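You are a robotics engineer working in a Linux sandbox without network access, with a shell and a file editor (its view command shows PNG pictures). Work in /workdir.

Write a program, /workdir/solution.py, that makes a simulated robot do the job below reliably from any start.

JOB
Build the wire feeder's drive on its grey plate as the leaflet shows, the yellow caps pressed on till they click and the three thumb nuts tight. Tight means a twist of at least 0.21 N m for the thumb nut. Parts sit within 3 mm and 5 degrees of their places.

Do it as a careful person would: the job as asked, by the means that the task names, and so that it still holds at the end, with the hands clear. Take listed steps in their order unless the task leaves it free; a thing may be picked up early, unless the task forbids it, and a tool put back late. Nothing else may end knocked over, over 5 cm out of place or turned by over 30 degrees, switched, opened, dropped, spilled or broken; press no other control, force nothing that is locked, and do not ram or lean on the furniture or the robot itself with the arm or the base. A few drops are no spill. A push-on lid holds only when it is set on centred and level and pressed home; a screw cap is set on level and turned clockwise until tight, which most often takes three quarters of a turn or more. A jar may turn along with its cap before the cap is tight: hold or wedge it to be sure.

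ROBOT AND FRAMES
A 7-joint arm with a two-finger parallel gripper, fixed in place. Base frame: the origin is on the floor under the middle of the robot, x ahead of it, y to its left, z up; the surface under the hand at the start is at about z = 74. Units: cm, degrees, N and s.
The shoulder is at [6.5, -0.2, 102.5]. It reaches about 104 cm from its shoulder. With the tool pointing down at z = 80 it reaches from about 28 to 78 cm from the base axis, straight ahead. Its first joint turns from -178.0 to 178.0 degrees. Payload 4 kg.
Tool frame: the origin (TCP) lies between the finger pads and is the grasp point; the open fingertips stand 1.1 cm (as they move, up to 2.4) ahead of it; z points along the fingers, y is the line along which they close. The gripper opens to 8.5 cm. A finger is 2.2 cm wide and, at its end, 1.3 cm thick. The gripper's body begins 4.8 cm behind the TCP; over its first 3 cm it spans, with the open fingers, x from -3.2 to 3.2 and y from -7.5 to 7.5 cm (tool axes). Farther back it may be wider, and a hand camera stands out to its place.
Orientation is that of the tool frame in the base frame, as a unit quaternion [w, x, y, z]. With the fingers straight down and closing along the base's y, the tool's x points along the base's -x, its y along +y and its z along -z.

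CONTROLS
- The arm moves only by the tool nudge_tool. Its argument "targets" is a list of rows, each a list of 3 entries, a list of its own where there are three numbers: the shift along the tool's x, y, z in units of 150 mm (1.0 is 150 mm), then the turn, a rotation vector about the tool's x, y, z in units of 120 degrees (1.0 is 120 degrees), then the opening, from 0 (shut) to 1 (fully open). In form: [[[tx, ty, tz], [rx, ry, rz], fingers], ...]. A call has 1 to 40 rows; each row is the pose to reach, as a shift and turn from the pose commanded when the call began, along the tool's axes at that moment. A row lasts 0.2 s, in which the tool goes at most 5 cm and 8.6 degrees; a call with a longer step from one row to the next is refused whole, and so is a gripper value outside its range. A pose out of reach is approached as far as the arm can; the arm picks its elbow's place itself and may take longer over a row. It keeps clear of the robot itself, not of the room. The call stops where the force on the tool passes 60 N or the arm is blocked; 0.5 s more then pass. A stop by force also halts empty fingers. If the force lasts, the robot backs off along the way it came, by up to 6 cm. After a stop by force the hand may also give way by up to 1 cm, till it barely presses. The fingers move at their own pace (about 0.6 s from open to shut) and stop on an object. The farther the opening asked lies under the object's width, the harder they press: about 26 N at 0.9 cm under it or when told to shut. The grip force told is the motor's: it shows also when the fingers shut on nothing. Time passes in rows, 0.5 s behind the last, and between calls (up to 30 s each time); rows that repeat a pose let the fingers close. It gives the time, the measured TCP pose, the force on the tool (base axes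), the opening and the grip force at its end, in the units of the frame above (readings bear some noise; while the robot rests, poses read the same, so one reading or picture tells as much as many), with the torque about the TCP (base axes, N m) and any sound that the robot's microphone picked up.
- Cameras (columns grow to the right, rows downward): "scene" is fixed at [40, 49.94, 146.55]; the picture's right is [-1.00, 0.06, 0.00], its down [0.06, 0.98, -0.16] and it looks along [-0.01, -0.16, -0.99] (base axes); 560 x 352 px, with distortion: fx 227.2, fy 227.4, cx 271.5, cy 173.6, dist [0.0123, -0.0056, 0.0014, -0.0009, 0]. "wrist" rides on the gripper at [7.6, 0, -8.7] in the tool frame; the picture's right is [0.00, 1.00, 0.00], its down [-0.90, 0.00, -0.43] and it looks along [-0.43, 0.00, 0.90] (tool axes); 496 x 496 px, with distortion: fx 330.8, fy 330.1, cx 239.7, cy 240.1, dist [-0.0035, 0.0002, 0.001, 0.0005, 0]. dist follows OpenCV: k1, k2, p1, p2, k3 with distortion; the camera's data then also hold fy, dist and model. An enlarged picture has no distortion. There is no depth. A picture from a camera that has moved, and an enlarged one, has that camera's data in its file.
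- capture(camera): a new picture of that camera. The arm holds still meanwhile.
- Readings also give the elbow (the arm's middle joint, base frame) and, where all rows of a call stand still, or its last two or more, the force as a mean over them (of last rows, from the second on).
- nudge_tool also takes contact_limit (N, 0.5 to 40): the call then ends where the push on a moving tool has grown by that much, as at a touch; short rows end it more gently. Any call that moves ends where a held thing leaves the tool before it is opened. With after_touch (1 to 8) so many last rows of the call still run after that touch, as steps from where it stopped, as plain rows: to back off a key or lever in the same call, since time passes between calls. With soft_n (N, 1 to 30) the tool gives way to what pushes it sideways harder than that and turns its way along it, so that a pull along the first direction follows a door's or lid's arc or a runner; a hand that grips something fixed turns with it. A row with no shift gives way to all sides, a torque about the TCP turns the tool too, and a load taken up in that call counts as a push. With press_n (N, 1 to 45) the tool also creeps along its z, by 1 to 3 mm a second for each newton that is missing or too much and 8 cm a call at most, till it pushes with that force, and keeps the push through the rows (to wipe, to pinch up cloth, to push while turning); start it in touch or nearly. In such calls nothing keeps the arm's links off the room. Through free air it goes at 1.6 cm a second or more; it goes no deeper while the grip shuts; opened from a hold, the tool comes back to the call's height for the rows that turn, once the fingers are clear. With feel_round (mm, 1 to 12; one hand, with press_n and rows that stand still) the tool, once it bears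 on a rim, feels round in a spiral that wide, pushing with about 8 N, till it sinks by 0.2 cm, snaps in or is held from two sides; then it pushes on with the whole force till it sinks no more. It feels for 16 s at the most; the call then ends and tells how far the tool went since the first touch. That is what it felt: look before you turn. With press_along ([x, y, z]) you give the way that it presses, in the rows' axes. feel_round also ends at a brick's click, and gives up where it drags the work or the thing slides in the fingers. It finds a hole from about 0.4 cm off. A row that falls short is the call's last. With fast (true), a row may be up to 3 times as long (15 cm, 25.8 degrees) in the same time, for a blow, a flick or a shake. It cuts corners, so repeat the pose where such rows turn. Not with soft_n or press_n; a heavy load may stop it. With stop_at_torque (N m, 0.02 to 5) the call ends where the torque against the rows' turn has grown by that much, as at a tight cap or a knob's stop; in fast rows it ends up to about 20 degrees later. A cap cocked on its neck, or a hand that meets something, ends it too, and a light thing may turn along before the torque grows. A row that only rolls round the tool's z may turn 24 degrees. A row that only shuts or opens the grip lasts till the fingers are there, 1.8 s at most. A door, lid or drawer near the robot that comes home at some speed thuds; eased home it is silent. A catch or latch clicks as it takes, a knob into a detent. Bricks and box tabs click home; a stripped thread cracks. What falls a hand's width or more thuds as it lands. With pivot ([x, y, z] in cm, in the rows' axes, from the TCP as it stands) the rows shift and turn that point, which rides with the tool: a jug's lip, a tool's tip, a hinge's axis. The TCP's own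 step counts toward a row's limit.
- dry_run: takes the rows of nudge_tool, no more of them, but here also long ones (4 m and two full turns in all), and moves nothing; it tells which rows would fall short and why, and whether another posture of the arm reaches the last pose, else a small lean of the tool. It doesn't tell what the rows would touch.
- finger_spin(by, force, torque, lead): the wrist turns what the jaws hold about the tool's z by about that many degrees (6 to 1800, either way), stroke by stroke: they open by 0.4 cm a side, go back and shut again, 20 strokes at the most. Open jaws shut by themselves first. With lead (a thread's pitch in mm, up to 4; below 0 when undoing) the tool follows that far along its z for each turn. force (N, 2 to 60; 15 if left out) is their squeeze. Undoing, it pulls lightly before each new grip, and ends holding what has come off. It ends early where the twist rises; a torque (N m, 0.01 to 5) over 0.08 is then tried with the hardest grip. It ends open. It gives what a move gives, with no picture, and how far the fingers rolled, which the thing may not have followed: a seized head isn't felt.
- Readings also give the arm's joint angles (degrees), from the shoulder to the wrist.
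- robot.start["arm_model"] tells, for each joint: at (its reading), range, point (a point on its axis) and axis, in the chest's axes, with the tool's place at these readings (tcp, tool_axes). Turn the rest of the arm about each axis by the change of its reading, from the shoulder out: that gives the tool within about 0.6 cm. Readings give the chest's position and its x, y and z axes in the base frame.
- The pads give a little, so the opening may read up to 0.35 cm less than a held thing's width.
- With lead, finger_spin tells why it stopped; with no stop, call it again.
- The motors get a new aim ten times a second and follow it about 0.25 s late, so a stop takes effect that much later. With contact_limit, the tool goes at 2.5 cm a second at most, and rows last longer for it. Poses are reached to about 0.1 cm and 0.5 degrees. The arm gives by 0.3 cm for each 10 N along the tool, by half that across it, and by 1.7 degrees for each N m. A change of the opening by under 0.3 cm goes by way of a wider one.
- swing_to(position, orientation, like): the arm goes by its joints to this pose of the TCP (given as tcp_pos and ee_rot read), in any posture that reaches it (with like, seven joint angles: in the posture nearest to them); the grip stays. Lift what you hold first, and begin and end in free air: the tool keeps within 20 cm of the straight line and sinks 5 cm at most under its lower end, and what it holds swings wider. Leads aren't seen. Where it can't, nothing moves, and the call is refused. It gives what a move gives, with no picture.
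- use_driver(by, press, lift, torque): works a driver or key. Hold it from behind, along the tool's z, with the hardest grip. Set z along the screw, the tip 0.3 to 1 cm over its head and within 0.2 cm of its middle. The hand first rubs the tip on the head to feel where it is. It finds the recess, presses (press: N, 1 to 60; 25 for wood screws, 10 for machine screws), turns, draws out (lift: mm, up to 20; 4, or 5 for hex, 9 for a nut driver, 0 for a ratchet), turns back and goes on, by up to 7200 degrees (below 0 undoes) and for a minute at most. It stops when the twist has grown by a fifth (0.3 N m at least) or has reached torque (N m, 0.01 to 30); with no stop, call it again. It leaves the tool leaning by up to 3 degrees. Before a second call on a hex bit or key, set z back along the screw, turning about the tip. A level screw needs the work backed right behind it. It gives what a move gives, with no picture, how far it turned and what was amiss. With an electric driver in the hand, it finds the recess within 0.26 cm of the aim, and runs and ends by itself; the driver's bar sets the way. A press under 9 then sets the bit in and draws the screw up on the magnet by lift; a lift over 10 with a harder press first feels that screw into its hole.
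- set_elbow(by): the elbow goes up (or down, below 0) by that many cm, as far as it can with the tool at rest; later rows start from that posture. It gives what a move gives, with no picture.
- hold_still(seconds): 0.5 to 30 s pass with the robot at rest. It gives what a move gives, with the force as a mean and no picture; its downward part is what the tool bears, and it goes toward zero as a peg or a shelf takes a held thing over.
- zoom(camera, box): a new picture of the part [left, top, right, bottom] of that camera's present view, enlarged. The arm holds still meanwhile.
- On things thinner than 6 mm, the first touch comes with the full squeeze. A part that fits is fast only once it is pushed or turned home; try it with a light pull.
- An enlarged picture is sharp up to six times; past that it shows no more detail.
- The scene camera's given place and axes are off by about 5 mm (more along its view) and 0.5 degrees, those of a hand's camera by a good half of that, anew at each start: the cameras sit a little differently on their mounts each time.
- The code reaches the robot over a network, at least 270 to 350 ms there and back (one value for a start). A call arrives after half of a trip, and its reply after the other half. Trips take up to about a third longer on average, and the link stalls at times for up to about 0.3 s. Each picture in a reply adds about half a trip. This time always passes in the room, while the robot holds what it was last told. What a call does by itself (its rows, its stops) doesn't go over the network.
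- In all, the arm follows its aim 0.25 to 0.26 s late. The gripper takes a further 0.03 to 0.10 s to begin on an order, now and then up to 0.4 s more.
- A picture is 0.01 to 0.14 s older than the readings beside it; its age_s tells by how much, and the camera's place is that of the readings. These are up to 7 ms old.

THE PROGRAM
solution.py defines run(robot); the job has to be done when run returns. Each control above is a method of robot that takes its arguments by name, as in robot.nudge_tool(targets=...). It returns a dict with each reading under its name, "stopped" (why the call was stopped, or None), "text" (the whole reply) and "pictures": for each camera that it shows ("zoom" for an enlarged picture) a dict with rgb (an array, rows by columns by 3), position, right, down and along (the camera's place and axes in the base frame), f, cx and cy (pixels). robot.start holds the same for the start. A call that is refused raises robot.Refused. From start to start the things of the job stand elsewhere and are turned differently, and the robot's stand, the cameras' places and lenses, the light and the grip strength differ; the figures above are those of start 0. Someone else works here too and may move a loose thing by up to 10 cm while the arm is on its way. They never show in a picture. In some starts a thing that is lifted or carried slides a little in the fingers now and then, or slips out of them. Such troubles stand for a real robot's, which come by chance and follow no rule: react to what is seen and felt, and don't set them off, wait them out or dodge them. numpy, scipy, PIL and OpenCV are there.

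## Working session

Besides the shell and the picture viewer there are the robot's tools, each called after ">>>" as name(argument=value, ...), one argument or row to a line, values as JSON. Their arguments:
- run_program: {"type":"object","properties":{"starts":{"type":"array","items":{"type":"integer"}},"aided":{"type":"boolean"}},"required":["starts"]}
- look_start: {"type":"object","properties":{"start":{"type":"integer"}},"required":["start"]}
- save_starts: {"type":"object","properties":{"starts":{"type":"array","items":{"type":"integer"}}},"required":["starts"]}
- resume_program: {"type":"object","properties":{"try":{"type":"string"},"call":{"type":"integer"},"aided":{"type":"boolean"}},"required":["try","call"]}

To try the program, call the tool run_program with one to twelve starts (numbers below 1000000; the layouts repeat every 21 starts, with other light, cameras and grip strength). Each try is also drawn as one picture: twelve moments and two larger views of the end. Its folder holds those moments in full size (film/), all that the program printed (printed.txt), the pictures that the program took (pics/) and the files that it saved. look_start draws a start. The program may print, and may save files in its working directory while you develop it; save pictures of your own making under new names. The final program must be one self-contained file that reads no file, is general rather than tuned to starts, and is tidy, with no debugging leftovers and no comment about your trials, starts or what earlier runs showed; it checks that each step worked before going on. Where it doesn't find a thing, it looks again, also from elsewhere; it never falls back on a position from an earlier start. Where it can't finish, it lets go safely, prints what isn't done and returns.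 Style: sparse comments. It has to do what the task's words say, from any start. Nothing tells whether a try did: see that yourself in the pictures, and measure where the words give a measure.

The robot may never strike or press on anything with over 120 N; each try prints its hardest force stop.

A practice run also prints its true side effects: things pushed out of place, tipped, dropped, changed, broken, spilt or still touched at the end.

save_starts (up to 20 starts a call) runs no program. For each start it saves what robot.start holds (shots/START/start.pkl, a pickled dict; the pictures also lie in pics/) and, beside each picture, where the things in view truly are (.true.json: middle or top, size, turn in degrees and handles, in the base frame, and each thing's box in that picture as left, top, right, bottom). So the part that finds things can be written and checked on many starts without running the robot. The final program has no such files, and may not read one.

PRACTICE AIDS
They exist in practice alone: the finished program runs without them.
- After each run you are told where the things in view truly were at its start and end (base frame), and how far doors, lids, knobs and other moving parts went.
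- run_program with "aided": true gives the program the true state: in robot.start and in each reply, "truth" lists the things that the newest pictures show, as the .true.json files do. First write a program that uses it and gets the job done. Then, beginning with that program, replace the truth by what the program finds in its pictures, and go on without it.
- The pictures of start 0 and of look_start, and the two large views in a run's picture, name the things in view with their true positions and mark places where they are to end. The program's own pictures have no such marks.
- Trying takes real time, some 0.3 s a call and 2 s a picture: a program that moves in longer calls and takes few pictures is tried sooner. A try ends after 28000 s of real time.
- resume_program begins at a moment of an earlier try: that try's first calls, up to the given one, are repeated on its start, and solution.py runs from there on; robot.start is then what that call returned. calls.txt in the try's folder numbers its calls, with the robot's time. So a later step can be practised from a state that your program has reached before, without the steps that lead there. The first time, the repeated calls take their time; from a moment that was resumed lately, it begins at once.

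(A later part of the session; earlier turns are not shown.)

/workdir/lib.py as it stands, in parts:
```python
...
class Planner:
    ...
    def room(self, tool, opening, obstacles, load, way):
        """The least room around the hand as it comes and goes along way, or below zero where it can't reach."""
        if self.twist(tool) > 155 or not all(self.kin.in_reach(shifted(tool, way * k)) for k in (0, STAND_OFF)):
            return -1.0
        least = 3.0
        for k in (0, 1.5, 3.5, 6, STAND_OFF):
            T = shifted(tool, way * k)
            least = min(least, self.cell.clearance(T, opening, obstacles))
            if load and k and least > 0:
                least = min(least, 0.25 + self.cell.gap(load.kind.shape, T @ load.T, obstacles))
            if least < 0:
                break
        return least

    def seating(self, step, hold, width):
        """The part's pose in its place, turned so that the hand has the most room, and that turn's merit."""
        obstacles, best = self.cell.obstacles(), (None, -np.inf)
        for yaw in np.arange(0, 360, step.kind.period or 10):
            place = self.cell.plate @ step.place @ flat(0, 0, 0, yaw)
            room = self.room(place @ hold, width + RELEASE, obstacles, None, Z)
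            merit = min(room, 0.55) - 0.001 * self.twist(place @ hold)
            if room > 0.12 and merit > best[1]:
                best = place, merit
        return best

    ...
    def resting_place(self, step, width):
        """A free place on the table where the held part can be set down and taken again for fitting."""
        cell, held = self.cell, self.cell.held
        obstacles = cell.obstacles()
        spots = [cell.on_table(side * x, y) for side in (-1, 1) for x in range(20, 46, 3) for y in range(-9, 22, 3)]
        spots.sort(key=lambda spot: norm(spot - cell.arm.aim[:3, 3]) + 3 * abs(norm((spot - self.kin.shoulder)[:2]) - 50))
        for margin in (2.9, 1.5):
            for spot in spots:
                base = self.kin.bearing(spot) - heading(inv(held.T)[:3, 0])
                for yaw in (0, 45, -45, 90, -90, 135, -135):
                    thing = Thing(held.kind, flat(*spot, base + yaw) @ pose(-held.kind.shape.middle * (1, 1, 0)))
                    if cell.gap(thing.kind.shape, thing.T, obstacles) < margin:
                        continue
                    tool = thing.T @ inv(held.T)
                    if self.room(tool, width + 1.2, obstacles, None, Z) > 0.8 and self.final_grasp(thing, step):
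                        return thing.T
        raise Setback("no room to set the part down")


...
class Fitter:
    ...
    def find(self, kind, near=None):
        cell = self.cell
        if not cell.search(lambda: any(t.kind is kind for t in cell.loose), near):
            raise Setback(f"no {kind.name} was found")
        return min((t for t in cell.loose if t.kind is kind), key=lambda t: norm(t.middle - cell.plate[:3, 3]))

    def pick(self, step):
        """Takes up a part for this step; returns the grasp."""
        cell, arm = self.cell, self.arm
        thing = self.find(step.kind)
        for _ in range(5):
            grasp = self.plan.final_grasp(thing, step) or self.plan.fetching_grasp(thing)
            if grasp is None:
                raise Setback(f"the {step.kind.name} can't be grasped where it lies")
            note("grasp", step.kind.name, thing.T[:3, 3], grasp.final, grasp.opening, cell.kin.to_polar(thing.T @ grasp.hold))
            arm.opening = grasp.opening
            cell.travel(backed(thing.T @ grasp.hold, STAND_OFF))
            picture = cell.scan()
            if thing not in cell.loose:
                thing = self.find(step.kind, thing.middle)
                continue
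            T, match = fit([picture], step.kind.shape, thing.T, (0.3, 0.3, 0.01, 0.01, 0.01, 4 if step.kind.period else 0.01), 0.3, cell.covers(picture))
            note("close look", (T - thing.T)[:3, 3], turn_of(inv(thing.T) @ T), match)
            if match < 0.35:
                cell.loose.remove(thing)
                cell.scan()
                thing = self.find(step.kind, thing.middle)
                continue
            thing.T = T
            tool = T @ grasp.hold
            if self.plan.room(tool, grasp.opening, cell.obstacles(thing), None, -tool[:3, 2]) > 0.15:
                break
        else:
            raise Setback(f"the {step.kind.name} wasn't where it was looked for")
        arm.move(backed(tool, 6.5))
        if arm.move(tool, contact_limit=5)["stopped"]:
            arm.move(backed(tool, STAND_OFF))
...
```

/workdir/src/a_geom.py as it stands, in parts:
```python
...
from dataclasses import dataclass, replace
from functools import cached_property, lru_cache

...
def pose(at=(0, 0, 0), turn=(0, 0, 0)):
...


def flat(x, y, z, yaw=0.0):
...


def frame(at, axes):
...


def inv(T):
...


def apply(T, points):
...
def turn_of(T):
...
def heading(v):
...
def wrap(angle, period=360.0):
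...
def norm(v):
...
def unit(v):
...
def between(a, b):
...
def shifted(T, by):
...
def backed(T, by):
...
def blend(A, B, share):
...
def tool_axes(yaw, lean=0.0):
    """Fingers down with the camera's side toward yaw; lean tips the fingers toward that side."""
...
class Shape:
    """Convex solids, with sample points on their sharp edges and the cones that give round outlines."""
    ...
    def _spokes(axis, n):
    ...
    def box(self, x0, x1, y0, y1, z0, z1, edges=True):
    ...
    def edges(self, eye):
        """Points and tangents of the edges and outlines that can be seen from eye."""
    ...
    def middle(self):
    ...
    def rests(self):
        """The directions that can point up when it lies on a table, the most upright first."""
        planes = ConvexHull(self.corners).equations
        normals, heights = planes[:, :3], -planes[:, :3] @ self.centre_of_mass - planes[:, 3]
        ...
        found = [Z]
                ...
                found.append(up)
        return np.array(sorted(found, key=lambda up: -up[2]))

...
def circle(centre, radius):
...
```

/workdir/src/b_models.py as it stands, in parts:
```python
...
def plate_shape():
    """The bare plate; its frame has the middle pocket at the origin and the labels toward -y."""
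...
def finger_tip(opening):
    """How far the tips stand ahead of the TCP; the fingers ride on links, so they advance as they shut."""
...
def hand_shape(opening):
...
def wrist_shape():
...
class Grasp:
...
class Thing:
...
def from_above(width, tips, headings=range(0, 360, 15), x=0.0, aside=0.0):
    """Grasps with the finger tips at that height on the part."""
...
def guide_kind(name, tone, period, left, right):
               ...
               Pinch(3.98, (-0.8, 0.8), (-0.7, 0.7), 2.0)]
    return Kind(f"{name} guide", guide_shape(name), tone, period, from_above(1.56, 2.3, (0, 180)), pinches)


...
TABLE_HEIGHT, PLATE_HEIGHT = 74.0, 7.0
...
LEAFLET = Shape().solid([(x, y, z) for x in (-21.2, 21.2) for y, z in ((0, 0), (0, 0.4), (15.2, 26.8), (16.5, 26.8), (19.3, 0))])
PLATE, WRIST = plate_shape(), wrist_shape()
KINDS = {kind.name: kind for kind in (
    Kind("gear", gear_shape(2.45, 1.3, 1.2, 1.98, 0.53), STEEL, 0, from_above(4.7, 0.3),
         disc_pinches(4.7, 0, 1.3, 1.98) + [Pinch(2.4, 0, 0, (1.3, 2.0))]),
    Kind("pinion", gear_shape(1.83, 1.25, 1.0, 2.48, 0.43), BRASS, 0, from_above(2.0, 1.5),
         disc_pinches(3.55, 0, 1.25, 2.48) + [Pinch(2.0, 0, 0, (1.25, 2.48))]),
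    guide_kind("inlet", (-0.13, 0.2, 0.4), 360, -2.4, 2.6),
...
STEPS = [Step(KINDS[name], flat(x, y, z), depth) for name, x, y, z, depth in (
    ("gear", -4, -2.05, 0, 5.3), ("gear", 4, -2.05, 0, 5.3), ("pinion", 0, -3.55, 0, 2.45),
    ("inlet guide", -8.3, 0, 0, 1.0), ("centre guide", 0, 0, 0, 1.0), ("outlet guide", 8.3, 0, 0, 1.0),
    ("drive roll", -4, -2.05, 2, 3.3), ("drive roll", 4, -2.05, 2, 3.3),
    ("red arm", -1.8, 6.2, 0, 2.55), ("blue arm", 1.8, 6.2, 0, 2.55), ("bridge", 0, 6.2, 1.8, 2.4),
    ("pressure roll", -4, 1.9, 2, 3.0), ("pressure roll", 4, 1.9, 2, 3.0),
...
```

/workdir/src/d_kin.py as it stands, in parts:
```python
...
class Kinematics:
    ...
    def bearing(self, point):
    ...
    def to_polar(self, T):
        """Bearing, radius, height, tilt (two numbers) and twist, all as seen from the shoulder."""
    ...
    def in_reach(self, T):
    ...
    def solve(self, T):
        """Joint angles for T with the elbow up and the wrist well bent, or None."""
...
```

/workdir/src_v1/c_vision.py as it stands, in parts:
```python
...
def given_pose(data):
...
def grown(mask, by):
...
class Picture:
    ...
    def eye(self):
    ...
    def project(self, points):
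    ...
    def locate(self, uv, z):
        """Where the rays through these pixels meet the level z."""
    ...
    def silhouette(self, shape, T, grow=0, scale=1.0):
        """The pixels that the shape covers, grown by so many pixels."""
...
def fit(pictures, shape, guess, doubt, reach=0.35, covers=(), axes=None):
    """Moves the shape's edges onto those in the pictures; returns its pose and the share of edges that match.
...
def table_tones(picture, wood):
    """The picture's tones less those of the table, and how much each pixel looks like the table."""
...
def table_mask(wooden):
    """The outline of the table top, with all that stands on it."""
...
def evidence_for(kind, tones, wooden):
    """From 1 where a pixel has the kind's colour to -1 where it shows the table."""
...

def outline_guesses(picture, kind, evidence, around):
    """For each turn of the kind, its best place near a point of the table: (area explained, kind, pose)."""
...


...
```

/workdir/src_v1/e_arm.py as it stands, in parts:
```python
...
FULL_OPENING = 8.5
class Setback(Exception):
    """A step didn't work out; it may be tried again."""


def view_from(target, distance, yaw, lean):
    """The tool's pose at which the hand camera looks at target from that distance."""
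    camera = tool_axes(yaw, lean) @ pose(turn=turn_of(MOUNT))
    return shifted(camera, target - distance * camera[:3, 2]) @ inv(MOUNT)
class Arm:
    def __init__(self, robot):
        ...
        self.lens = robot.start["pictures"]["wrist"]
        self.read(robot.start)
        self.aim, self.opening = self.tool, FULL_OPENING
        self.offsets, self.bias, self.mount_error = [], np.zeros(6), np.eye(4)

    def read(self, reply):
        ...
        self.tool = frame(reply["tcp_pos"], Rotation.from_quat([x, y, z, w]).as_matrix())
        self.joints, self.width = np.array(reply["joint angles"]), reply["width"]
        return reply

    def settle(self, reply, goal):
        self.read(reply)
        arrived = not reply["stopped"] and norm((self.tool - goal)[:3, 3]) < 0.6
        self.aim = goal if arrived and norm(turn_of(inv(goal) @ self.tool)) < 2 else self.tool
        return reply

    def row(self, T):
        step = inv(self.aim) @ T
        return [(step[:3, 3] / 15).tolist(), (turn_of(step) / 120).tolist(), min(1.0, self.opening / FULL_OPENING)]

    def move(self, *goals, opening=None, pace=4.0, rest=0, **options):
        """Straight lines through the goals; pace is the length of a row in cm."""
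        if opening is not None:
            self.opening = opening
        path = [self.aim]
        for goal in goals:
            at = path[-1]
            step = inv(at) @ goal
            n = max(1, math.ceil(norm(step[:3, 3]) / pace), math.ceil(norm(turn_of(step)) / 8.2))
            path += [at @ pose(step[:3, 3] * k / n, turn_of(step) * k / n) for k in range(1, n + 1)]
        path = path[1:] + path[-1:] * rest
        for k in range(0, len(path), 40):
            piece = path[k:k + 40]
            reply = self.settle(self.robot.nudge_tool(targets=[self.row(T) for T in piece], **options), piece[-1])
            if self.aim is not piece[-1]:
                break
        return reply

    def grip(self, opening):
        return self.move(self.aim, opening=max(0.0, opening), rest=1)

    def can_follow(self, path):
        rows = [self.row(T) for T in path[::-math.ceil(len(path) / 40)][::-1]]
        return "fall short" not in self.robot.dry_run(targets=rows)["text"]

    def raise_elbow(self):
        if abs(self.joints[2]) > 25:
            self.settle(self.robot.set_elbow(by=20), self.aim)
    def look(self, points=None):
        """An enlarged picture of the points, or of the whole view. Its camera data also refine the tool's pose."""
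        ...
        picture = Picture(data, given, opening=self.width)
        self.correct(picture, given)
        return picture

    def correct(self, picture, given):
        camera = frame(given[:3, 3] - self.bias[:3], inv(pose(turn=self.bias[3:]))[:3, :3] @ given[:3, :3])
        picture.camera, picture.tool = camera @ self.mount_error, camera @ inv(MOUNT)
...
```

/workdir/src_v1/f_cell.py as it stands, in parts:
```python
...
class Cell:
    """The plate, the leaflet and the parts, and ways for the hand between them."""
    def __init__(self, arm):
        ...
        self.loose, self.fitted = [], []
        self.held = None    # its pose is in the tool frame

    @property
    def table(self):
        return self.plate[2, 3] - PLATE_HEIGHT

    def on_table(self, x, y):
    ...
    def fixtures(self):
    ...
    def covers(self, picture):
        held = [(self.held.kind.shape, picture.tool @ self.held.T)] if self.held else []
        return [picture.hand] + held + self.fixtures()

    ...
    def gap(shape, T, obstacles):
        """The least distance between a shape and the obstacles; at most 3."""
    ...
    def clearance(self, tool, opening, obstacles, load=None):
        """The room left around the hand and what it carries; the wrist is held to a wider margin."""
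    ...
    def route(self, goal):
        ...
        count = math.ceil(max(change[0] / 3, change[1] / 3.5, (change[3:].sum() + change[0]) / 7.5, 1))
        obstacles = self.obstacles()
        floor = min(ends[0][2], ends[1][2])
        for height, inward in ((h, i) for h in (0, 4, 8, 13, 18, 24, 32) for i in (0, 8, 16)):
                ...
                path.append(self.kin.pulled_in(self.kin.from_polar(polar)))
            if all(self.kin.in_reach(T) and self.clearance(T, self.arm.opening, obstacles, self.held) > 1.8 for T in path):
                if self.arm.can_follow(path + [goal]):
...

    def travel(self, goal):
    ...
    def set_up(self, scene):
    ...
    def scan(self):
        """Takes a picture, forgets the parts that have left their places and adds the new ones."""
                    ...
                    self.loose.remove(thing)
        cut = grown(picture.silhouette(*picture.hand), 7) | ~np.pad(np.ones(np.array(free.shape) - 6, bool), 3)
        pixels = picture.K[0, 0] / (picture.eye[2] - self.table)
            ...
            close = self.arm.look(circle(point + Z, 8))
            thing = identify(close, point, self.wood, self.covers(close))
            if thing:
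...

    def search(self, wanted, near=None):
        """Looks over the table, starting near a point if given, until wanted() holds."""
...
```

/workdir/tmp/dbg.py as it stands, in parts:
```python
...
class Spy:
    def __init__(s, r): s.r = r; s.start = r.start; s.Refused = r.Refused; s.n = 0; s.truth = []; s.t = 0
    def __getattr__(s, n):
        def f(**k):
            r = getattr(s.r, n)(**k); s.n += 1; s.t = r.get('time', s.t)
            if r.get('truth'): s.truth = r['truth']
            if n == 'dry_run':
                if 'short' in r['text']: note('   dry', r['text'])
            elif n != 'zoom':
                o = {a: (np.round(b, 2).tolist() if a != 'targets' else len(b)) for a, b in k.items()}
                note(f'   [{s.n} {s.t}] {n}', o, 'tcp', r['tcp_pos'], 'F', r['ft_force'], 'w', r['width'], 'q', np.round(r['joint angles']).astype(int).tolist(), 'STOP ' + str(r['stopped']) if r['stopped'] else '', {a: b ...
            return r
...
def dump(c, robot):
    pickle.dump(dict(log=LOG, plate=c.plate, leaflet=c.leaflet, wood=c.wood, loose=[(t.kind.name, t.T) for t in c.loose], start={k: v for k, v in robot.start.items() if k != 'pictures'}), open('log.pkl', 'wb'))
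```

```bash
cd /workdir && python3 - <<'E'
s=open('src/a_geom.py').read()
i=s.index('        planes = ConvexHull(self.corners).equations'); j=s.index('        return np.array(sorted(found')
s=s[:i]+'''        corners, found = self.corners - self.centre_of_mass, [Z]
        for up in sorted(-ConvexHull(corners).equations[:, :3], key=lambda up: -(corners @ up).min()):
            tipped = unit(up + 0.15 * self._spokes(up, 12))
            if (corners @ tipped.T).min(0).max() < (corners @ up).min() and all(between(up, other) > 12 for other in found):
                found.append(up)
'''+s[j:]
open('src/a_geom.py','w').write(s)
s=open('src/b_models.py').read()
s=s.replace("from_above(1.56, 2.3,","from_above(1.56, 2.5,")
s=s.replace("PLATE, WRIST = plate_shape(), wrist_shape()","PLATE, WRIST, TABLE = plate_shape(), wrist_shape(), Shape().box(-200, 200, -200, 200, -9, 0, edges=False)")
open('src/b_models.py','w').write(s)

s=open('src/c_vision.py').read()
i=s.index('def outline_guesses')
s=s[:i]+'''def outline_guesses(picture, kind, sides, evidence, around):
    """For each side and turn of the kind, its best place near a point of the table: (area explained, part)."""
    scale = min(1.0, 8 / picture.density(around))
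    evidence = cv2.resize(evidence, None, fx=scale, fy=scale, interpolation=cv2.INTER_AREA)
    centre = picture.project(around + Z) * scale
    v, u = np.indices(evidence.shape)
    away = np.hypot(u - centre[0], v - centre[1]) / (picture.density(around) * scale)
    if evidence[away < 1.2].max(initial=0) < 0.5:
        return
    for up in sides:
        for yaw in np.arange(0, kind.period or 1 if abs(up[2]) > 0.99 else 360, 10):
            T = flat(*around, yaw) @ kind.shape.lying(up)
            pattern = picture.silhouette(kind.shape, T, 0, scale)
            left, top, wide, high = cv2.boundingRect(pattern.astype(np.uint8))
            if wide:
                sums = cv2.filter2D(evidence, -1, np.float32(pattern[top:top + high, left:left + wide]),
                                    borderType=cv2.BORDER_CONSTANT)
                _, score, _, peak = cv2.minMaxLoc(sums * (away < 0.6 * kind.shape.radius + 1))
                a, b = picture.locate(np.array([(left + wide // 2, top + high // 2), peak]) / scale, around[2] + 1)
                yield score, Thing(kind, shifted(T, b - a))


def alike(one, other):
    """Whether two parts are of one kind and turned much the same."""
    turn = inv(one.T) @ other.T
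    return one.kind is other.kind and between(turn[:3, 2], Z) < 15 and abs(wrap(heading(turn[:3, 0]), one.kind.period or 1)) < 15


def refit(picture, thing, covers):
    """Corrects the pose of a part that lies on the table; returns the match."""
    tilt = 0.01 if thing.tilt < 1 else 3
    doubt = (0.3, 0.3, 0.03 * tilt, tilt, tilt, 6 if thing.kind.period or thing.tilt > 1 else 0.01)
    thing.T, match = fit([picture], thing.kind.shape, thing.T, doubt, covers=covers)
    return match


def identify(picture, around, wood, covers, fallen):
    """The part that best explains what lies near a point of the table, or None. Fallen kinds may lie any way up."""
    tones, wooden = table_tones(picture, wood)
    free = table_mask(wooden) & ~np.any([picture.silhouette(shape, T, 2) for shape, T in covers], axis=0)
    maps = {kind: evidence_for(kind, tones, wooden) * free for kind in KINDS.values()}
    guesses = [guess for kind in maps
               for guess in outline_guesses(picture, kind, kind.sides if kind in fallen else [Z], maps[kind], around)]
    guesses.sort(key=lambda guess: -guess[0])
    density, tried, best = picture.density(around), [], (0.0, None)
    for score, guess in guesses:
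        if score < 0.7 * guesses[0][0] or len(tried) == (20 if guesses[0][1].kind in fallen else 6):
            break
        if any(alike(guess, other) for other in tried):
            continue
        tried.append(guess)
        thing, shape = replace(guess), guess.kind.shape
        match = refit(picture, thing, covers)
        shown = picture.silhouette(shape, thing.T)
        inside, rim = maps[thing.kind][shown], grown(shown, 0.3 * density) & ~shown & free
        length = len(shape.edges(apply(inv(thing.T), picture.eye))[0]) * shape.spacing
        merit = inside.sum() / density ** 2 * (1 + match) + 0.3 * length * (match - 0.5)
        if merit > best[0] and inside.mean() > 0.3 and match > (0.45 if wooden[rim].sum() > 0.45 * rim.sum() else 0.75):
            best = merit, thing
    return best[1]
'''
open('src/c_vision.py','w').write(s)

s=open('src/e_arm.py').read()
s=s.replace('''    """A step didn't work out; it may be tried again."""
''','''    """A step didn't work out; it may be tried again."""


class Dropped(Setback):
    """The part has left the fingers."""
''')
s=s.replace('''        self.aim, self.opening = self.tool, FULL_OPENING
''','''        self.aim, self.opening = self.tool, FULL_OPENING
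        self.held = None    # its pose is in the tool frame
''')
i=s.index('    def settle'); j=s.index('    def can_follow')
s=s[:i]+'''    def settle(self, reply, goal):
        self.read(reply)
        arrived = not reply["stopped"] and norm((self.tool - goal)[:3, 3]) < 0.6
        self.aim = goal if arrived and norm(turn_of(inv(goal) @ self.tool)) < 2 else self.tool
        if self.held and (self.width < self.opening + 0.4 or "left the tool" in (reply["stopped"] or "")):
            name, self.held = self.held.kind.name, None
            raise Dropped(f"the {name} slipped out of the fingers")
        return reply

    def row(self, T, opening):
        step = inv(self.aim) @ T
        return [(step[:3, 3] / 15).tolist(), (turn_of(step) / 120).tolist(), min(1.0, opening / FULL_OPENING)]

    def move(self, *goals, opening=None, pace=4.0, spin=8.2, rest=0, then=None, **options):
        """Straight lines through the goals, pace cm and spin degrees to a row; then is the opening to end with."""
        if opening is not None:
            self.opening = opening
        path = [self.aim]
        for goal in goals:
            at = path[-1]
            step = inv(at) @ goal
            n = max(1, math.ceil(norm(step[:3, 3]) / pace), math.ceil(norm(turn_of(step)) / spin))
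            path += [blend(at, goal, k / n) for k in range(1, n + 1)]
        rows = [(T, self.opening) for T in path[1:] + path[-1:] * rest]
        if then is not None:
            rows, self.opening = rows + [(path[-1], then)], then
        for k in range(0, len(rows), 40):
            piece = rows[k:k + 40]
            reply = self.settle(self.robot.nudge_tool(targets=[self.row(*row) for row in piece], **options), piece[-1][0])
            if self.aim is not piece[-1][0]:
                break
        return reply

    def grip(self, opening):
        return self.move(self.aim, opening=max(0.0, opening), rest=1)

'''+s[j:]
s=s.replace("rows = [self.row(T) for T in path","rows = [self.row(T, self.opening) for T in path")
s=s.replace('''        self.correct(picture, given)
        return picture
''','''        self.correct(picture, given)
        if self.bias.any():
            self.aim = blend(self.aim, picture.tool, 0.5)
        return picture
''')
open('src/e_arm.py','w').write(s)

s=open('src/f_cell.py').read()
s=s.replace('''        self.held = None    # its pose is in the tool frame
''','''        self.fallen = set()     # kinds of which one may have been tipped over
''')
s=s.replace("        return self.plate[2, 3] - PLATE_HEIGHT","        return TABLE_HEIGHT if self.plate is None else self.plate[2, 3] - PLATE_HEIGHT")
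s=s.replace('''        held = [(self.held.kind.shape, picture.tool @ self.held.T)] if self.held else []
        return [picture.hand] + held + self.fixtures()''','''        held = self.arm.held
        return [picture.hand] + ([(held.kind.shape, picture.tool @ held.T)] if held else []) + self.fixtures()''')
s=s.replace("        obstacles = self.obstacles()\n        floor","        obstacles = self.obstacles() + [(TABLE, pose(self.table * Z))]\n        floor")
s=s.replace("obstacles, self.held) > 1.8","obstacles, self.arm.held) > 1.8")
s=s.replace("self.wood, self.covers(close))","self.wood, self.covers(close), self.fallen)")
s=s.replace("cut = grown(picture.silhouette(*picture.hand), 7) |","near_hand = np.any([picture.silhouette(*cover, 7) for cover in self.covers(picture)[:2 if self.arm.held else 1]], axis=0)\n        cut = near_hand |")
open('src/f_cell.py','w').write(s)
E
cat > src/g_plan.py <<'E'
# ---------------------------------------------------------------- grasps

STAND_OFF = 9.0
RELEASE = 0.6


def pinch_grasps(thing, pinch, axis, approach, height):
    """(merit, grasp) for a few places of the pads that clear the table, both now and when the part is set down."""
    shape, tip = thing.kind.shape, finger_tip(pinch.width)
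    R = np.c_[np.cross(axis, approach), axis, approach]
    patch, skin, centre = pinch.patch @ R, shape.skin @ R, shape.centre_of_mass @ R
    low, high, y = patch.min(0), patch.max(0), patch[0, 1]
    x, z = (m.ravel() for m in np.meshgrid(np.arange(low[0] - 0.6, high[0] + 0.7, 0.2), np.arange(low[2] + 0.4, high[2] + 1.3, 0.1)))

    def under_pads(points, margin):
        depth = z[:, None] - points[:, 2]
        return (np.abs(x[:, None] - points[:, 0]) < 1.1 + margin) & (depth > -margin) & (depth < 3.5 + 30 * max(0, margin))

    covered = pinch.size * under_pads(patch, -0.15).mean(1)
    blocked = under_pads(skin[np.abs(np.abs(skin[:, 1] - y) - pinch.width / 2 - 1.05) < 0.9], 0.15).any(1)
    ups = np.vstack([thing.T[2, :3], shape.rests]) @ R
    floors = np.r_[-height, (shape.corners @ shape.rests.T).min(0)]
    origins = np.c_[x, np.full_like(x, y), z - tip]
    lowest = np.minimum((hand_shape(round(pinch.width, 1)).corners @ ups.T).min(0) - 0.3 * np.abs(ups[:, 1]),
                        (WRIST.corners @ ups.T).min(0) - 1.0)
    leans = np.degrees(np.arccos(np.clip(-ups[:, 2], -1, 1)))
    clear = (origins @ ups.T + lowest - floors > 0.2) & (leans < 62) & (np.abs(ups[:, 1]) < 0.6)
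    costs = 0.012 * leans + np.abs(ups[:, 1])
    merits = (np.minimum(covered, 1.2) - 0.15 * np.hypot(x - centre[0], y - centre[1]) - 0.02 * z - costs[0])[:, None]
    merits = np.where(clear[:, 1:] & (clear[:, 0] & ~blocked & (covered > 0.5))[:, None],
                      merits + 0.02 * low[2] + 4 * shape.rests[:, 2] - costs[1:], -np.inf)
    for best in {np.argmax(merits + bias[:, None]) for bias in (0 * x, x, -x, -2 * z)}:
        n, rest = divmod(best, len(shape.rests))
        if merits[n, rest] > -np.inf:
            yield merits[n, rest], Grasp(pinch.width, frame(R @ origins[n], R), rest=shape.rests[rest])


class Planner:
    def __init__(self, cell):
        self.cell, self.kin = cell, cell.kin

    def twist(self, T):
        return abs(self.kin.to_polar(T)[5])

    def room(self, tool, opening, obstacles, way, load=None):
        """The least room around the hand as it comes and goes along way, or below zero where it can't reach."""
        if self.twist(tool) > 150 or not all(self.kin.in_reach(shifted(tool, way * k)) for k in (0, STAND_OFF)):
            return -1.0
        least = 3.0
        for k in (0, 1.5, 3.5, 6, STAND_OFF):
            T = shifted(tool, way * k)
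            least = min(least, self.cell.clearance(T, opening, obstacles))
            if load and k and least > 0:
                least = min(least, 0.3 + self.cell.gap(load.kind.shape, T @ load.T, obstacles))
            if least < 0:
                break
        return least

    def seating(self, step, hold, width):
        """The part's pose in its place, turned so that the hand has the most room, and that turn's merit."""
        obstacles, best = self.cell.obstacles(), (None, -np.inf)
        for yaw in np.arange(0, 360, step.kind.period or 10):
            place = self.cell.plate @ step.place @ flat(0, 0, 0, yaw)
            room = self.room(place @ hold, width + RELEASE, obstacles, Z)
            merit = min(room, 0.45) - 0.001 * self.twist(place @ hold)
            if room > 0.12 and merit > best[1]:
                best = place, merit
        return best

    def workable(self, thing, ranked):
        """Those of the (merit, grasp) pairs for which the hand has room where the part lies."""
        obstacles = self.cell.obstacles(without=thing)
        for merit, grasp in ranked:
            tool = thing.T @ grasp.hold
            load = Thing(thing.kind, inv(grasp.hold)) if thing.middle[2] < self.cell.table + 5 else None
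            for opening in (min(FULL_OPENING, grasp.width + 1.6), grasp.width + 0.7):
                room = self.room(tool, opening, obstacles, -tool[:3, 2], load)
                if room > 0.22 and self.cell.clearance(tool, opening, [(thing.kind.shape, thing.T)]) > 0.08:
                    if self.kin.solve(tool) is not None:
                        yield merit + min(room, 1.0) + 0.5 * (opening - grasp.width), replace(grasp, opening=opening)
                    break

    def fitting_grasp(self, thing, step):
        if thing.tilt > 8:
            return None
        ranked = [(-0.003 * self.twist(thing.T @ grasp.hold) - 0.5 * grasp.hold[2, 3], grasp) for grasp in thing.kind.grasps]
        ranked = [(merit + (3 * self.seating(step, grasp.hold, grasp.width)[1] if thing.kind.period else 0), grasp)
                  for merit, grasp in self.workable(thing, ranked)]
        merit, grasp = max(ranked, key=lambda pair: pair[0], default=(-np.inf, None))
        return grasp if merit > -np.inf else None

    def moving_grasp(self, thing):
        """A grasp with which to set the part down elsewhere, as nearly upright as can be."""
        up, ranked = thing.T[2, :3], []
        for pinch in thing.kind.pinches:
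            for axis in pinch.axes[np.abs(pinch.axes @ up) < 0.6]:
                for lean in range(-60, 61, 10):
                    approach = apply(pose(turn=axis * lean), unit(axis * (axis @ up) - up))
                    for merit, grasp in pinch_grasps(thing, pinch, axis, approach, thing.T[2, 3] - self.cell.table):
                        ranked.append((merit - 0.003 * self.twist(thing.T @ grasp.hold), grasp))
        ranked.sort(key=lambda pair: -pair[0])
        return max(islice(self.workable(thing, ranked), 15), key=lambda pair: pair[0], default=(0, None))[1]

    def promising(self, thing, step):
        """Whether the part could be fitted from where it lies, or at least turned more upright."""
        if thing.tilt < 1:
            return self.fitting_grasp(thing, step) is not None
        grasp = self.moving_grasp(thing)
        return grasp is not None and between(grasp.rest, Z) < thing.tilt - 10

    def resting_place(self, step, rest):
        """A free place on the table where the held part can be set down with that side up and taken again."""
        cell, arm, held = self.cell, self.cell.arm, self.cell.arm.held
        obstacles, lying = cell.obstacles(), held.kind.shape.lying(rest)
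        spots = [cell.on_table(side * x, y) for side in (-1, 1) for x in range(20, 46, 3) for y in range(-6, 22, 3)]
        spots.sort(key=lambda spot: norm(spot - arm.aim[:3, 3]) + 3 * abs(norm((spot - self.kin.shoulder)[:2]) - 53))
        possible = []
        for margin in (2.9, 1.5):
            for spot in spots:
                ahead = self.kin.bearing(spot) - heading((lying @ inv(held.T))[:3, 0])
                for yaw in (0, 45, -45, 90, -90, 135, -135):
                    thing = Thing(held.kind, flat(*spot, ahead + yaw) @ lying)
                    tool = thing.T @ inv(held.T)
                    if (cell.gap(thing.kind.shape, thing.T, obstacles) > margin and self.kin.solve(tool) is not None
                            and self.room(tool, arm.width + 1.2, obstacles, Z) > 0.8):
                        if self.promising(thing, step):
                            return thing.T
                        possible.append(thing.T)
                        if len(possible) == 40:
                            return possible[0]
        if not possible:
            raise Setback("no room to set the part down")
        return possible[0]

    def sweep(self, tool, opening):
        """How far the hand can roll back and forth about the fingers."""
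        obstacles = self.cell.obstacles()

        def free(turn):
            return self.room(tool @ pose(turn=(0, 0, turn)), opening, obstacles, Z) > 0.2

        return [side * 5 * len(list(takewhile(free, range(5 * side, 55 * side, 5 * side)))) for side in (-1, 1)]
E
sed -i 's/^from functools import cached_property, lru_cache/&\nfrom itertools import islice, takewhile/' src/a_geom.py
cat > src/h_job.py <<'E'
# ---------------------------------------------------------------- the job

PITCH = 0.1
TIGHT = 0.21


def note(*words):
    pass


class Fitter:
    def __init__(self, robot):
        self.arm = Arm(robot)
        self.cell = Cell(self.arm)
        self.plan = Planner(self.cell)
        self.slant = np.eye(4)      # what a free fit of the held part gets wrong

    def complete(self, kind):
        """Whether all parts of this kind are accounted for."""
        known = self.cell.loose + self.cell.fitted
        return sum(thing.kind is kind for thing in known) >= sum(step.kind is kind for step in STEPS)

    def find(self, kind, near=None):
        cell = self.cell
        if not cell.search(lambda: self.complete(kind), near) and kind not in cell.fallen:
            cell.fallen.add(kind)
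            cell.search(lambda: self.complete(kind), near)
        things = [thing for thing in cell.loose if thing.kind is kind]
        if not things:
            raise Setback(f"no {kind.name} was found")
        return min(things, key=lambda thing: norm(thing.middle - cell.plate[:3, 3]))

    def approach(self, step):
        """Brings the hand over a part for this step and checks its place; returns the part and the grasp."""
        cell, arm, near = self.cell, self.arm, None
        for _ in range(5):
            thing = self.find(step.kind, near)
            grasp = self.plan.fitting_grasp(thing, step) or self.plan.moving_grasp(thing)
            if grasp is None:
                raise Setback(f"the {step.kind.name} can't be grasped where it lies")
            note("grasp", step.kind.name, thing.T[:3, 3], round(thing.tilt), grasp.rest, grasp.width, grasp.opening, cell.kin.to_polar(thing.T @ grasp.hold))
            arm.opening, near, planned = grasp.opening, thing.middle, thing.T
            cell.travel(backed(planned @ grasp.hold, STAND_OFF))
            picture = cell.scan()
            if thing not in cell.loose:
                continue
            match = refit(picture, thing, cell.covers(picture))
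            note("close look", (thing.T - planned)[:3, 3], turn_of(inv(planned) @ thing.T), round(match, 2))
            tool = thing.T @ grasp.hold
            if match < 0.5:
                cell.loose.remove(thing)
                cell.scan()
            elif self.plan.room(tool, grasp.opening, cell.obstacles(thing), -tool[:3, 2]) > 0.12:
                return thing, grasp
        raise Setback(f"the {step.kind.name} wasn't where it was looked for")

    def pick(self, step):
        cell, arm = self.cell, self.arm
        thing, grasp = self.approach(step)
        tool = thing.T @ grasp.hold
        cell.loose.remove(thing)
        arm.move(backed(tool, 6.5))
        arm.move(tool, contact_limit=5)
        if norm((arm.tool - tool)[:3, 3]) < 0.4:
            arm.grip(grasp.width - 1.3)
            note("width", arm.width, grasp.width)
        if abs(arm.width - grasp.width) > 0.4:
            arm.grip(grasp.opening)
            arm.move(backed(tool, STAND_OFF))
            raise Dropped(f"the fingers missed the {step.kind.name}")
        hold = inv(thing.T) @ arm.tool
        slide = (inv(grasp.hold) @ hold)[:3, 3] * (1, 0, 1)
        arm.held = Thing(thing.kind, inv(grasp.hold @ pose(slide)))
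        self.feel_held(just_taken=True)
        arm.move(backed(tool, 1), backed(tool, STAND_OFF), pace=2)
        return grasp

    def feel_held(self, just_taken=False):
        """Finds how the part sits in the fingers."""
        arm, held, shape = self.arm, self.arm.held, self.arm.held.kind.shape
        picture = arm.look(apply(arm.tool @ held.T, shape.middle + 1.4 * (shape.corners - shape.middle)))
        guess, axes = picture.tool @ held.T, picture.tool[:3, :3]
        spin = 1 if held.kind.period else 0.01
        firm, match = fit([picture], shape, guess, (0.1, 0.05, 0.01, 0.1, 0.3, spin), 0.25, [picture.hand], axes)
        picture.log.update(kind=held.kind.name, guess=guess, T=firm)
        shift = (firm - guess)[:3, 3] @ axes
        if just_taken:
            free, other = fit([picture], shape, firm, (0.3, 0.05, 0.3, 0.5, 3, spin), 0.1, [picture.hand], axes)
            self.slant, self.first_match = inv(free) @ firm, match
            note("first", shift, round(match, 2), "free", (free - firm)[:3, 3] @ axes, turn_of(free @ inv(firm)) @ axes, round(other, 2))
        elif norm(shift) > 0.07 or match < self.first_match - 0.25:
            starts = [guess @ inv(self.slant), firm] + [shifted(guess, z * axes[:, 2]) for z in (0.3, 0.6, 0.9)]
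            fits = [fit([picture], shape, T, (0.3, 0.05, 0.3, 0.5, 4, spin), 0.4, [picture.hand], axes) for T in starts]
            free, other = max(fits, key=lambda pair: pair[1])
            note("SLID", shift, round(match, 2), round(self.first_match, 2), "free", (free @ self.slant - guess)[:3, 3] @ axes, turn_of(free @ self.slant @ inv(guess)) @ axes, round(other, 2))
            if other > match + 0.05:
                firm, match = free @ self.slant, other
        if match < 0.35:
            raise Setback(f"the {held.kind.name} has shifted in the fingers")
        held.T = inv(picture.tool) @ firm
        return picture.tool

    def set_down(self, step, rest):
        cell, arm = self.cell, self.arm
        for _ in range(3):
            place = self.plan.resting_place(step, rest)
            cell.travel(shifted(place @ inv(arm.held.T), 6 * Z))
            cell.scan()
            if cell.gap(arm.held.kind.shape, place, cell.obstacles()) > 1:
                break
        try:
            self.feel_held()
        except Setback:
            cell.fallen.add(step.kind)
        tool = place @ inv(arm.held.T)
        if not arm.move(shifted(tool, 0.6 * Z), contact_limit=3)["stopped"]:
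            arm.move(shifted(tool, -0.4 * Z), contact_limit=3, pace=0.2)
        cell.loose.append(Thing(arm.held.kind, place))
        arm.held = None
        arm.grip(arm.width + 1.2)
        arm.move(shifted(arm.aim, STAND_OFF * Z))

    def line_up(self, place):
        """The tool's pose at which the held part would be at place."""
        part = self.feel_held() @ self.arm.held.T
        off = inv(place) @ part
        note("off", off[:3, 3], turn_of(off))
        if not self.arm.held.kind.period:
            place = place @ flat(0, 0, 0, heading(off[:3, 0]))
        return place @ inv(self.arm.held.T)

    def insert(self, step):
        """Brings the held part down its pin or into its pocket; returns its pose and how far it stays above its seat."""
        cell, arm = self.cell, self.arm
        proud = {"nut": step.depth - 0.3, "cap": 0.6}.get(step.kind.name, 0.2)
        place, _ = self.plan.seating(step, inv(arm.held.T), arm.width)
        if place is None:
            raise Setback(f"no room for the hand to fit the {step.kind.name}")
        seat = place @ inv(arm.held.T)
        cell.travel(shifted(seat, (step.depth + 2.5) * Z))
        for _ in range(3):
            for height in (1.5, 0.4):
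                arm.move(shifted(seat, (step.depth + height) * Z), pace=0.4)
                seat = self.line_up(place)
                if self.plan.room(seat, arm.width + RELEASE, cell.obstacles(), Z) < 0.03:
                    raise Setback(f"the {step.kind.name} has shifted in the fingers")
            arm.move(shifted(seat, (step.depth + 0.15) * Z), shifted(seat, -0.3 * Z), contact_limit=5, pace=0.3)
            note("short", (arm.tool - seat)[:3, 3])
            if arm.tool[2, 3] - seat[2, 3] > proud:
                arm.move(arm.aim, rest=2, press_n=10, feel_round=3)
                note("FELT", (arm.tool - seat)[:3, 3])
            if arm.tool[2, 3] - seat[2, 3] < proud:
                return place, max(0.0, arm.tool[2, 3] - seat[2, 3])
        raise Setback(f"the {step.kind.name} didn't go on")

    def press_home(self):
        if "snap" not in self.arm.heard:
            self.arm.move(self.arm.aim, rest=8, press_n=20)
        if "snap" not in self.arm.heard:
            raise Setback("the cap didn't click")

    def tighten(self, place, rise):
        """Runs a thumb nut down its thread stroke by stroke, then twists it tight."""
        arm, grasp = self.arm, KINDS["nut"].grasps[0]
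        seat = shifted(tool_axes(heading(arm.aim[:3, 0])), apply(place, grasp.hold[:3, 3]))
        back, forth = self.plan.sweep(seat, grasp.width + RELEASE)
        note("sweep", back, forth, rise)

        def at(turn, height):
            return seat @ pose((0, 0, -height), (0, 0, turn))

        def regrip(squeeze):
            now = turn_of(inv(seat) @ arm.aim)[2]
            arm.move(at(now, rise), at(back, rise), opening=grasp.width + RELEASE, spin=22, rest=2, then=grasp.width - squeeze)

        arm.held, rolled = None, 0
        while rolled < 360 * 12:
            rolled, rise = rolled + forth - back, max(0.0, rise - PITCH * (forth - back) / 360)
            if arm.move(at(turn_of(inv(seat) @ arm.aim)[2], rise), at(forth, rise - 0.03), spin=22, stop_at_torque=0.12)["stopped"]:
                regrip(2.0)
                twists = [0.0]
                while np.mean(twists[-2:]) < TIGHT + 0.1 and len(twists) < (forth - back) / 3:
                    twists.append(arm.move(arm.aim @ pose(turn=(0, 0, 3)), spin=1.5)["moment"][2])
                note("twists", rolled, rise, twists)
                if np.convolve(twists, (0.5, 0.5)).max() > TIGHT + 0.04:
                    return
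            regrip(0.65)
        raise Setback("the nut didn't get tight")

    def let_go(self):
        arm = self.arm
        arm.held = None
        arm.grip(arm.width + RELEASE)
        arm.move(shifted(arm.aim, 3 * Z), shifted(arm.aim, 10 * Z), pace=2)

    def check(self, step, place):
        shape = step.kind.shape
        picture = self.arm.look(circle(apply(place, shape.middle), shape.radius + 1))
        T, match = fit([picture], shape, place, (0.1, 0.1, 0.3, 0.5, 0.5, 2), 0.3, self.cell.covers(picture))
        picture.log.update(kind=step.kind.name, guess=place, T=T, placed=True)
        off = inv(place) @ T
        note("placed", off[:3, 3], turn_of(off), round(match, 2))
        return match > 0.5 and np.abs(off[:3, 3]).max() < 0.3 and norm(turn_of(off)) < 4

    def attempt(self, step):
        arm = self.arm
        if arm.held:
            arm.move(shifted(arm.aim, 6 * Z), pace=2)
            up = (arm.tool @ arm.held.T)[2, :3]
            self.set_down(step, max(step.kind.shape.rests, key=lambda rest: rest @ up))
        grasp = self.pick(step)
        if grasp.rest is not None:
            self.set_down(step, grasp.rest)
            return False
        arm.heard.clear()
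        place, rise = self.insert(step)
        if step.kind.name == "cap":
            self.press_home()
        if step.kind.name == "nut":
            self.tighten(place, rise)
        self.let_go()
        self.check(step, place)
        self.cell.fitted.append(Thing(step.kind, place))
        return True

    def fit_part(self, step):
        arm, cell = self.arm, self.cell
        for _ in range(8):
            try:
                if self.attempt(step):
                    return
            except Dropped as setback:
                note("DROPPED", setback, arm.tool[:3, 3], apply(inv(cell.plate), arm.tool[:3, 3]))
                cell.fallen.add(step.kind)
                near = arm.tool[:3, 3] * (1, 1, 0) + cell.table * Z
                arm.move(shifted(arm.aim, 5 * Z), opening=FULL_OPENING)
                found = cell.search(lambda: self.complete(step.kind), near)
                note("TRUTH", found, [t for t in arm.robot.seen.values() if norm(np.array(t["centre"])[:2] - near[:2]) < 15 and NAMES.get(t["name"], t["name"]) in step.kind.name])
                if not found:
                    return
            except Setback as setback:
                note("SETBACK", setback)
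                if "found" in str(setback) or "grasped" in str(setback):
                    return
E
python3 - <<'E'
s=open('/workdir/src/e_arm.py').read()
s=s.replace("        self.read(robot.start)\n","        self.heard = set()\n        self.read(robot.start)\n")
s=s.replace('''reply["width"]
''','''reply["width"]
        self.heard.update(str(reply.get("heard", "")).replace(",", " ").split())
''',1)
open('/workdir/src/e_arm.py','w').write(s)
s=open('/workdir/tmp/dbg.py').read()
s=s.replace("s.truth = []; s.t = 0","s.truth = []; s.t = 0; s.seen = {}")
s=s.replace("            if r.get('truth'): s.truth = r['truth']\n","""            if r.get('truth'):
                s.truth = r['truth']
                for t in s.truth:
                    key = (t['name'], round(t['centre'][0] / 2), round(t['centre'][1] / 2))
                    s.seen.pop(key, None); s.seen[key] = dict(name=t['name'], centre=t['centre'], yaw=t.get('yaw'), tilt=t.get('tilt'), t=s.t)
""")
s=s.replace("str(r['stopped']) if","str(r['stopped']).split('; the comm')[0] if")
s=s.replace("""'moment', "joints allow a turn about the tool's z of")}""","""'moment', "joints allow a turn about the tool's z of", 'mean force') and 'stopped in' not in a}""")
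s+='''
NAMES={'drive gear':'gear','brass pinion':'pinion','grooved drive roll':'drive roll','pivot bridge':'bridge','retaining cap':'cap','tension lever':'lever','thumb nut':'nut','pressure arm':'arm'}
'''
open('/workdir/tmp/dbg.py','w').write(s)
E
cat > tmp/exp.py <<'E'
def run(robot):
    robot = Spy(robot)
    f = Fitter(robot); c = f.cell
    sc = robot.start['pictures']['scene']
    try:
        c.set_up(Picture(sc, given_pose(sc)))
        note('plate', c.plate[:3, 3], turn_of(c.plate), f.arm.mount_error[:3, 3], turn_of(f.arm.mount_error))
        c.search(lambda: all(f.complete(k) for k in KINDS.values()))
        c.first = [(t.kind.name, t.T) for t in c.loose]
        note('survey', len(c.loose))
        for step in STEPS:
            note('=== STEP', step.kind.name, robot.t)
            f.fit_part(step)
    finally:
        dump(c, robot)
E
sed -i "s/loose=\[(t.kind.name, t.T) for t in c.loose\]/first=getattr(c, 'first', None), loose=[(t.kind.name, t.T) for t in c.loose]/" tmp/dbg.py
./build.sh tmp/dbg.py tmp/exp.py; python3 tmp/u5.py
```

```text
gear [-0.   -0.    0.76] 18 [[0.0, 0.0, 1.0], [0.83, -0.56, -0.0], [0.0, -0.0, -1.0]]
pinion [ 0.    -0.     0.907] 34 [[0.0, 0.0, 1.0], [-0.98, -0.2, 0.0], [0.69, 0.46, -0.55], [0.0, -0.0, -1.0]]
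inlet guide [-0.138  0.     2.161] 10 [[0.0, 0.0, 1.0], [0.81, 0.0, 0.59], [-0.85, -0.0, 0.52], [0.8, 0.33, 0.5], [0.8, -0.33, 0.5], [-0.85, 0.29, 0.44], [-0.85, -0.29, 0.44], [-0.04, 1.0, -0.0], [-0.04, -1.0, -0.0], [0.0, 0.0, -1.0]]
centre guide [0.    0.    2.093] 10 [[0.0, 0.0, 1.0], [-0.85, 0.0, 0.52], [-0.85, 0.29, 0.44], [-0.85, -0.29, 0.44], [-0.0, 1.0, -0.0], [0.0, 0.0, -1.0]]
outlet guide [0.092 0.    2.144] 10 [[0.0, 0.0, 1.0], [-0.81, 0.0, 0.58], [0.85, 0.0, 0.52], [-0.8, 0.33, 0.49], [-0.8, -0.33, 0.49], [0.85, 0.29, 0.44], [0.85, -0.29, 0.44], [-0.0, 1.0, -0.0], [0.0, -1.0, 0.0], [0.0, 0.0, -1.0]]
drive roll [ 0. -0.  1.] 18 [[0.0, 0.0, 1.0], [0.83, 0.56, 0.0]]
red arm [-2.88  -1.439  0.993] 9 [[0.0, 0.0, 1.0], [0.0, -1.0, -0.0], [0.62, 0.78, 0.0], [-0.86, 0.51, -0.0], [0.6, 0.76, -0.24], [-0.83, 0.49, -0.25], [0.62, 0.41, -0.67], [-0.73, 0.0, -0.68], [0.0, -0.54, -0.84]]
blue arm [ 2.88  -1.439  0.993] 9 [[0.0, 0.0, 1.0], [0.0, -1.0, -0.0], [-0.62, 0.78, 0.0], [0.86, 0.51, -0.0], [-0.6, 0.76, -0.24], [0.83, 0.49, -0.25], [-0.62, 0.41, -0.67], [0.73, 0.0, -0.68], [0.0, -0.54, -0.84]]
bridge [0.   0.   0.51] 6 [[0.0, 0.0, 1.0], [-0.0, 1.0, -0.0], [1.0, -0.0, -0.0]]
pressure roll [ 0. -0.  1.] 18 [[0.0, 0.0, 1.0], [0.83, 0.56, 0.0]]
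cap [ 0.    -0.     1.005] 18 [[0.0, 0.0, 1.0], [-0.56, 0.83, 0.02], [0.0, 0.0, -1.0]]
lever [-0.     4.82   1.089] 13 [[0.0, 0.0, 1.0], [0.56, -0.04, 0.83], [-0.56, -0.04, 0.83], [-0.98, -0.0, 0.21], [0.98, 0.0, 0.21], [-1.0, 0.04, 0.0], [1.0, 0.04, 0.0], [0.0, -1.0, 0.0]]
nut [ 0.    -0.     1.367] 18 [[0.0, 0.0, 1.0], [-0.2, -0.98, -0.0], [0.0, 0.0, -1.0]]
```

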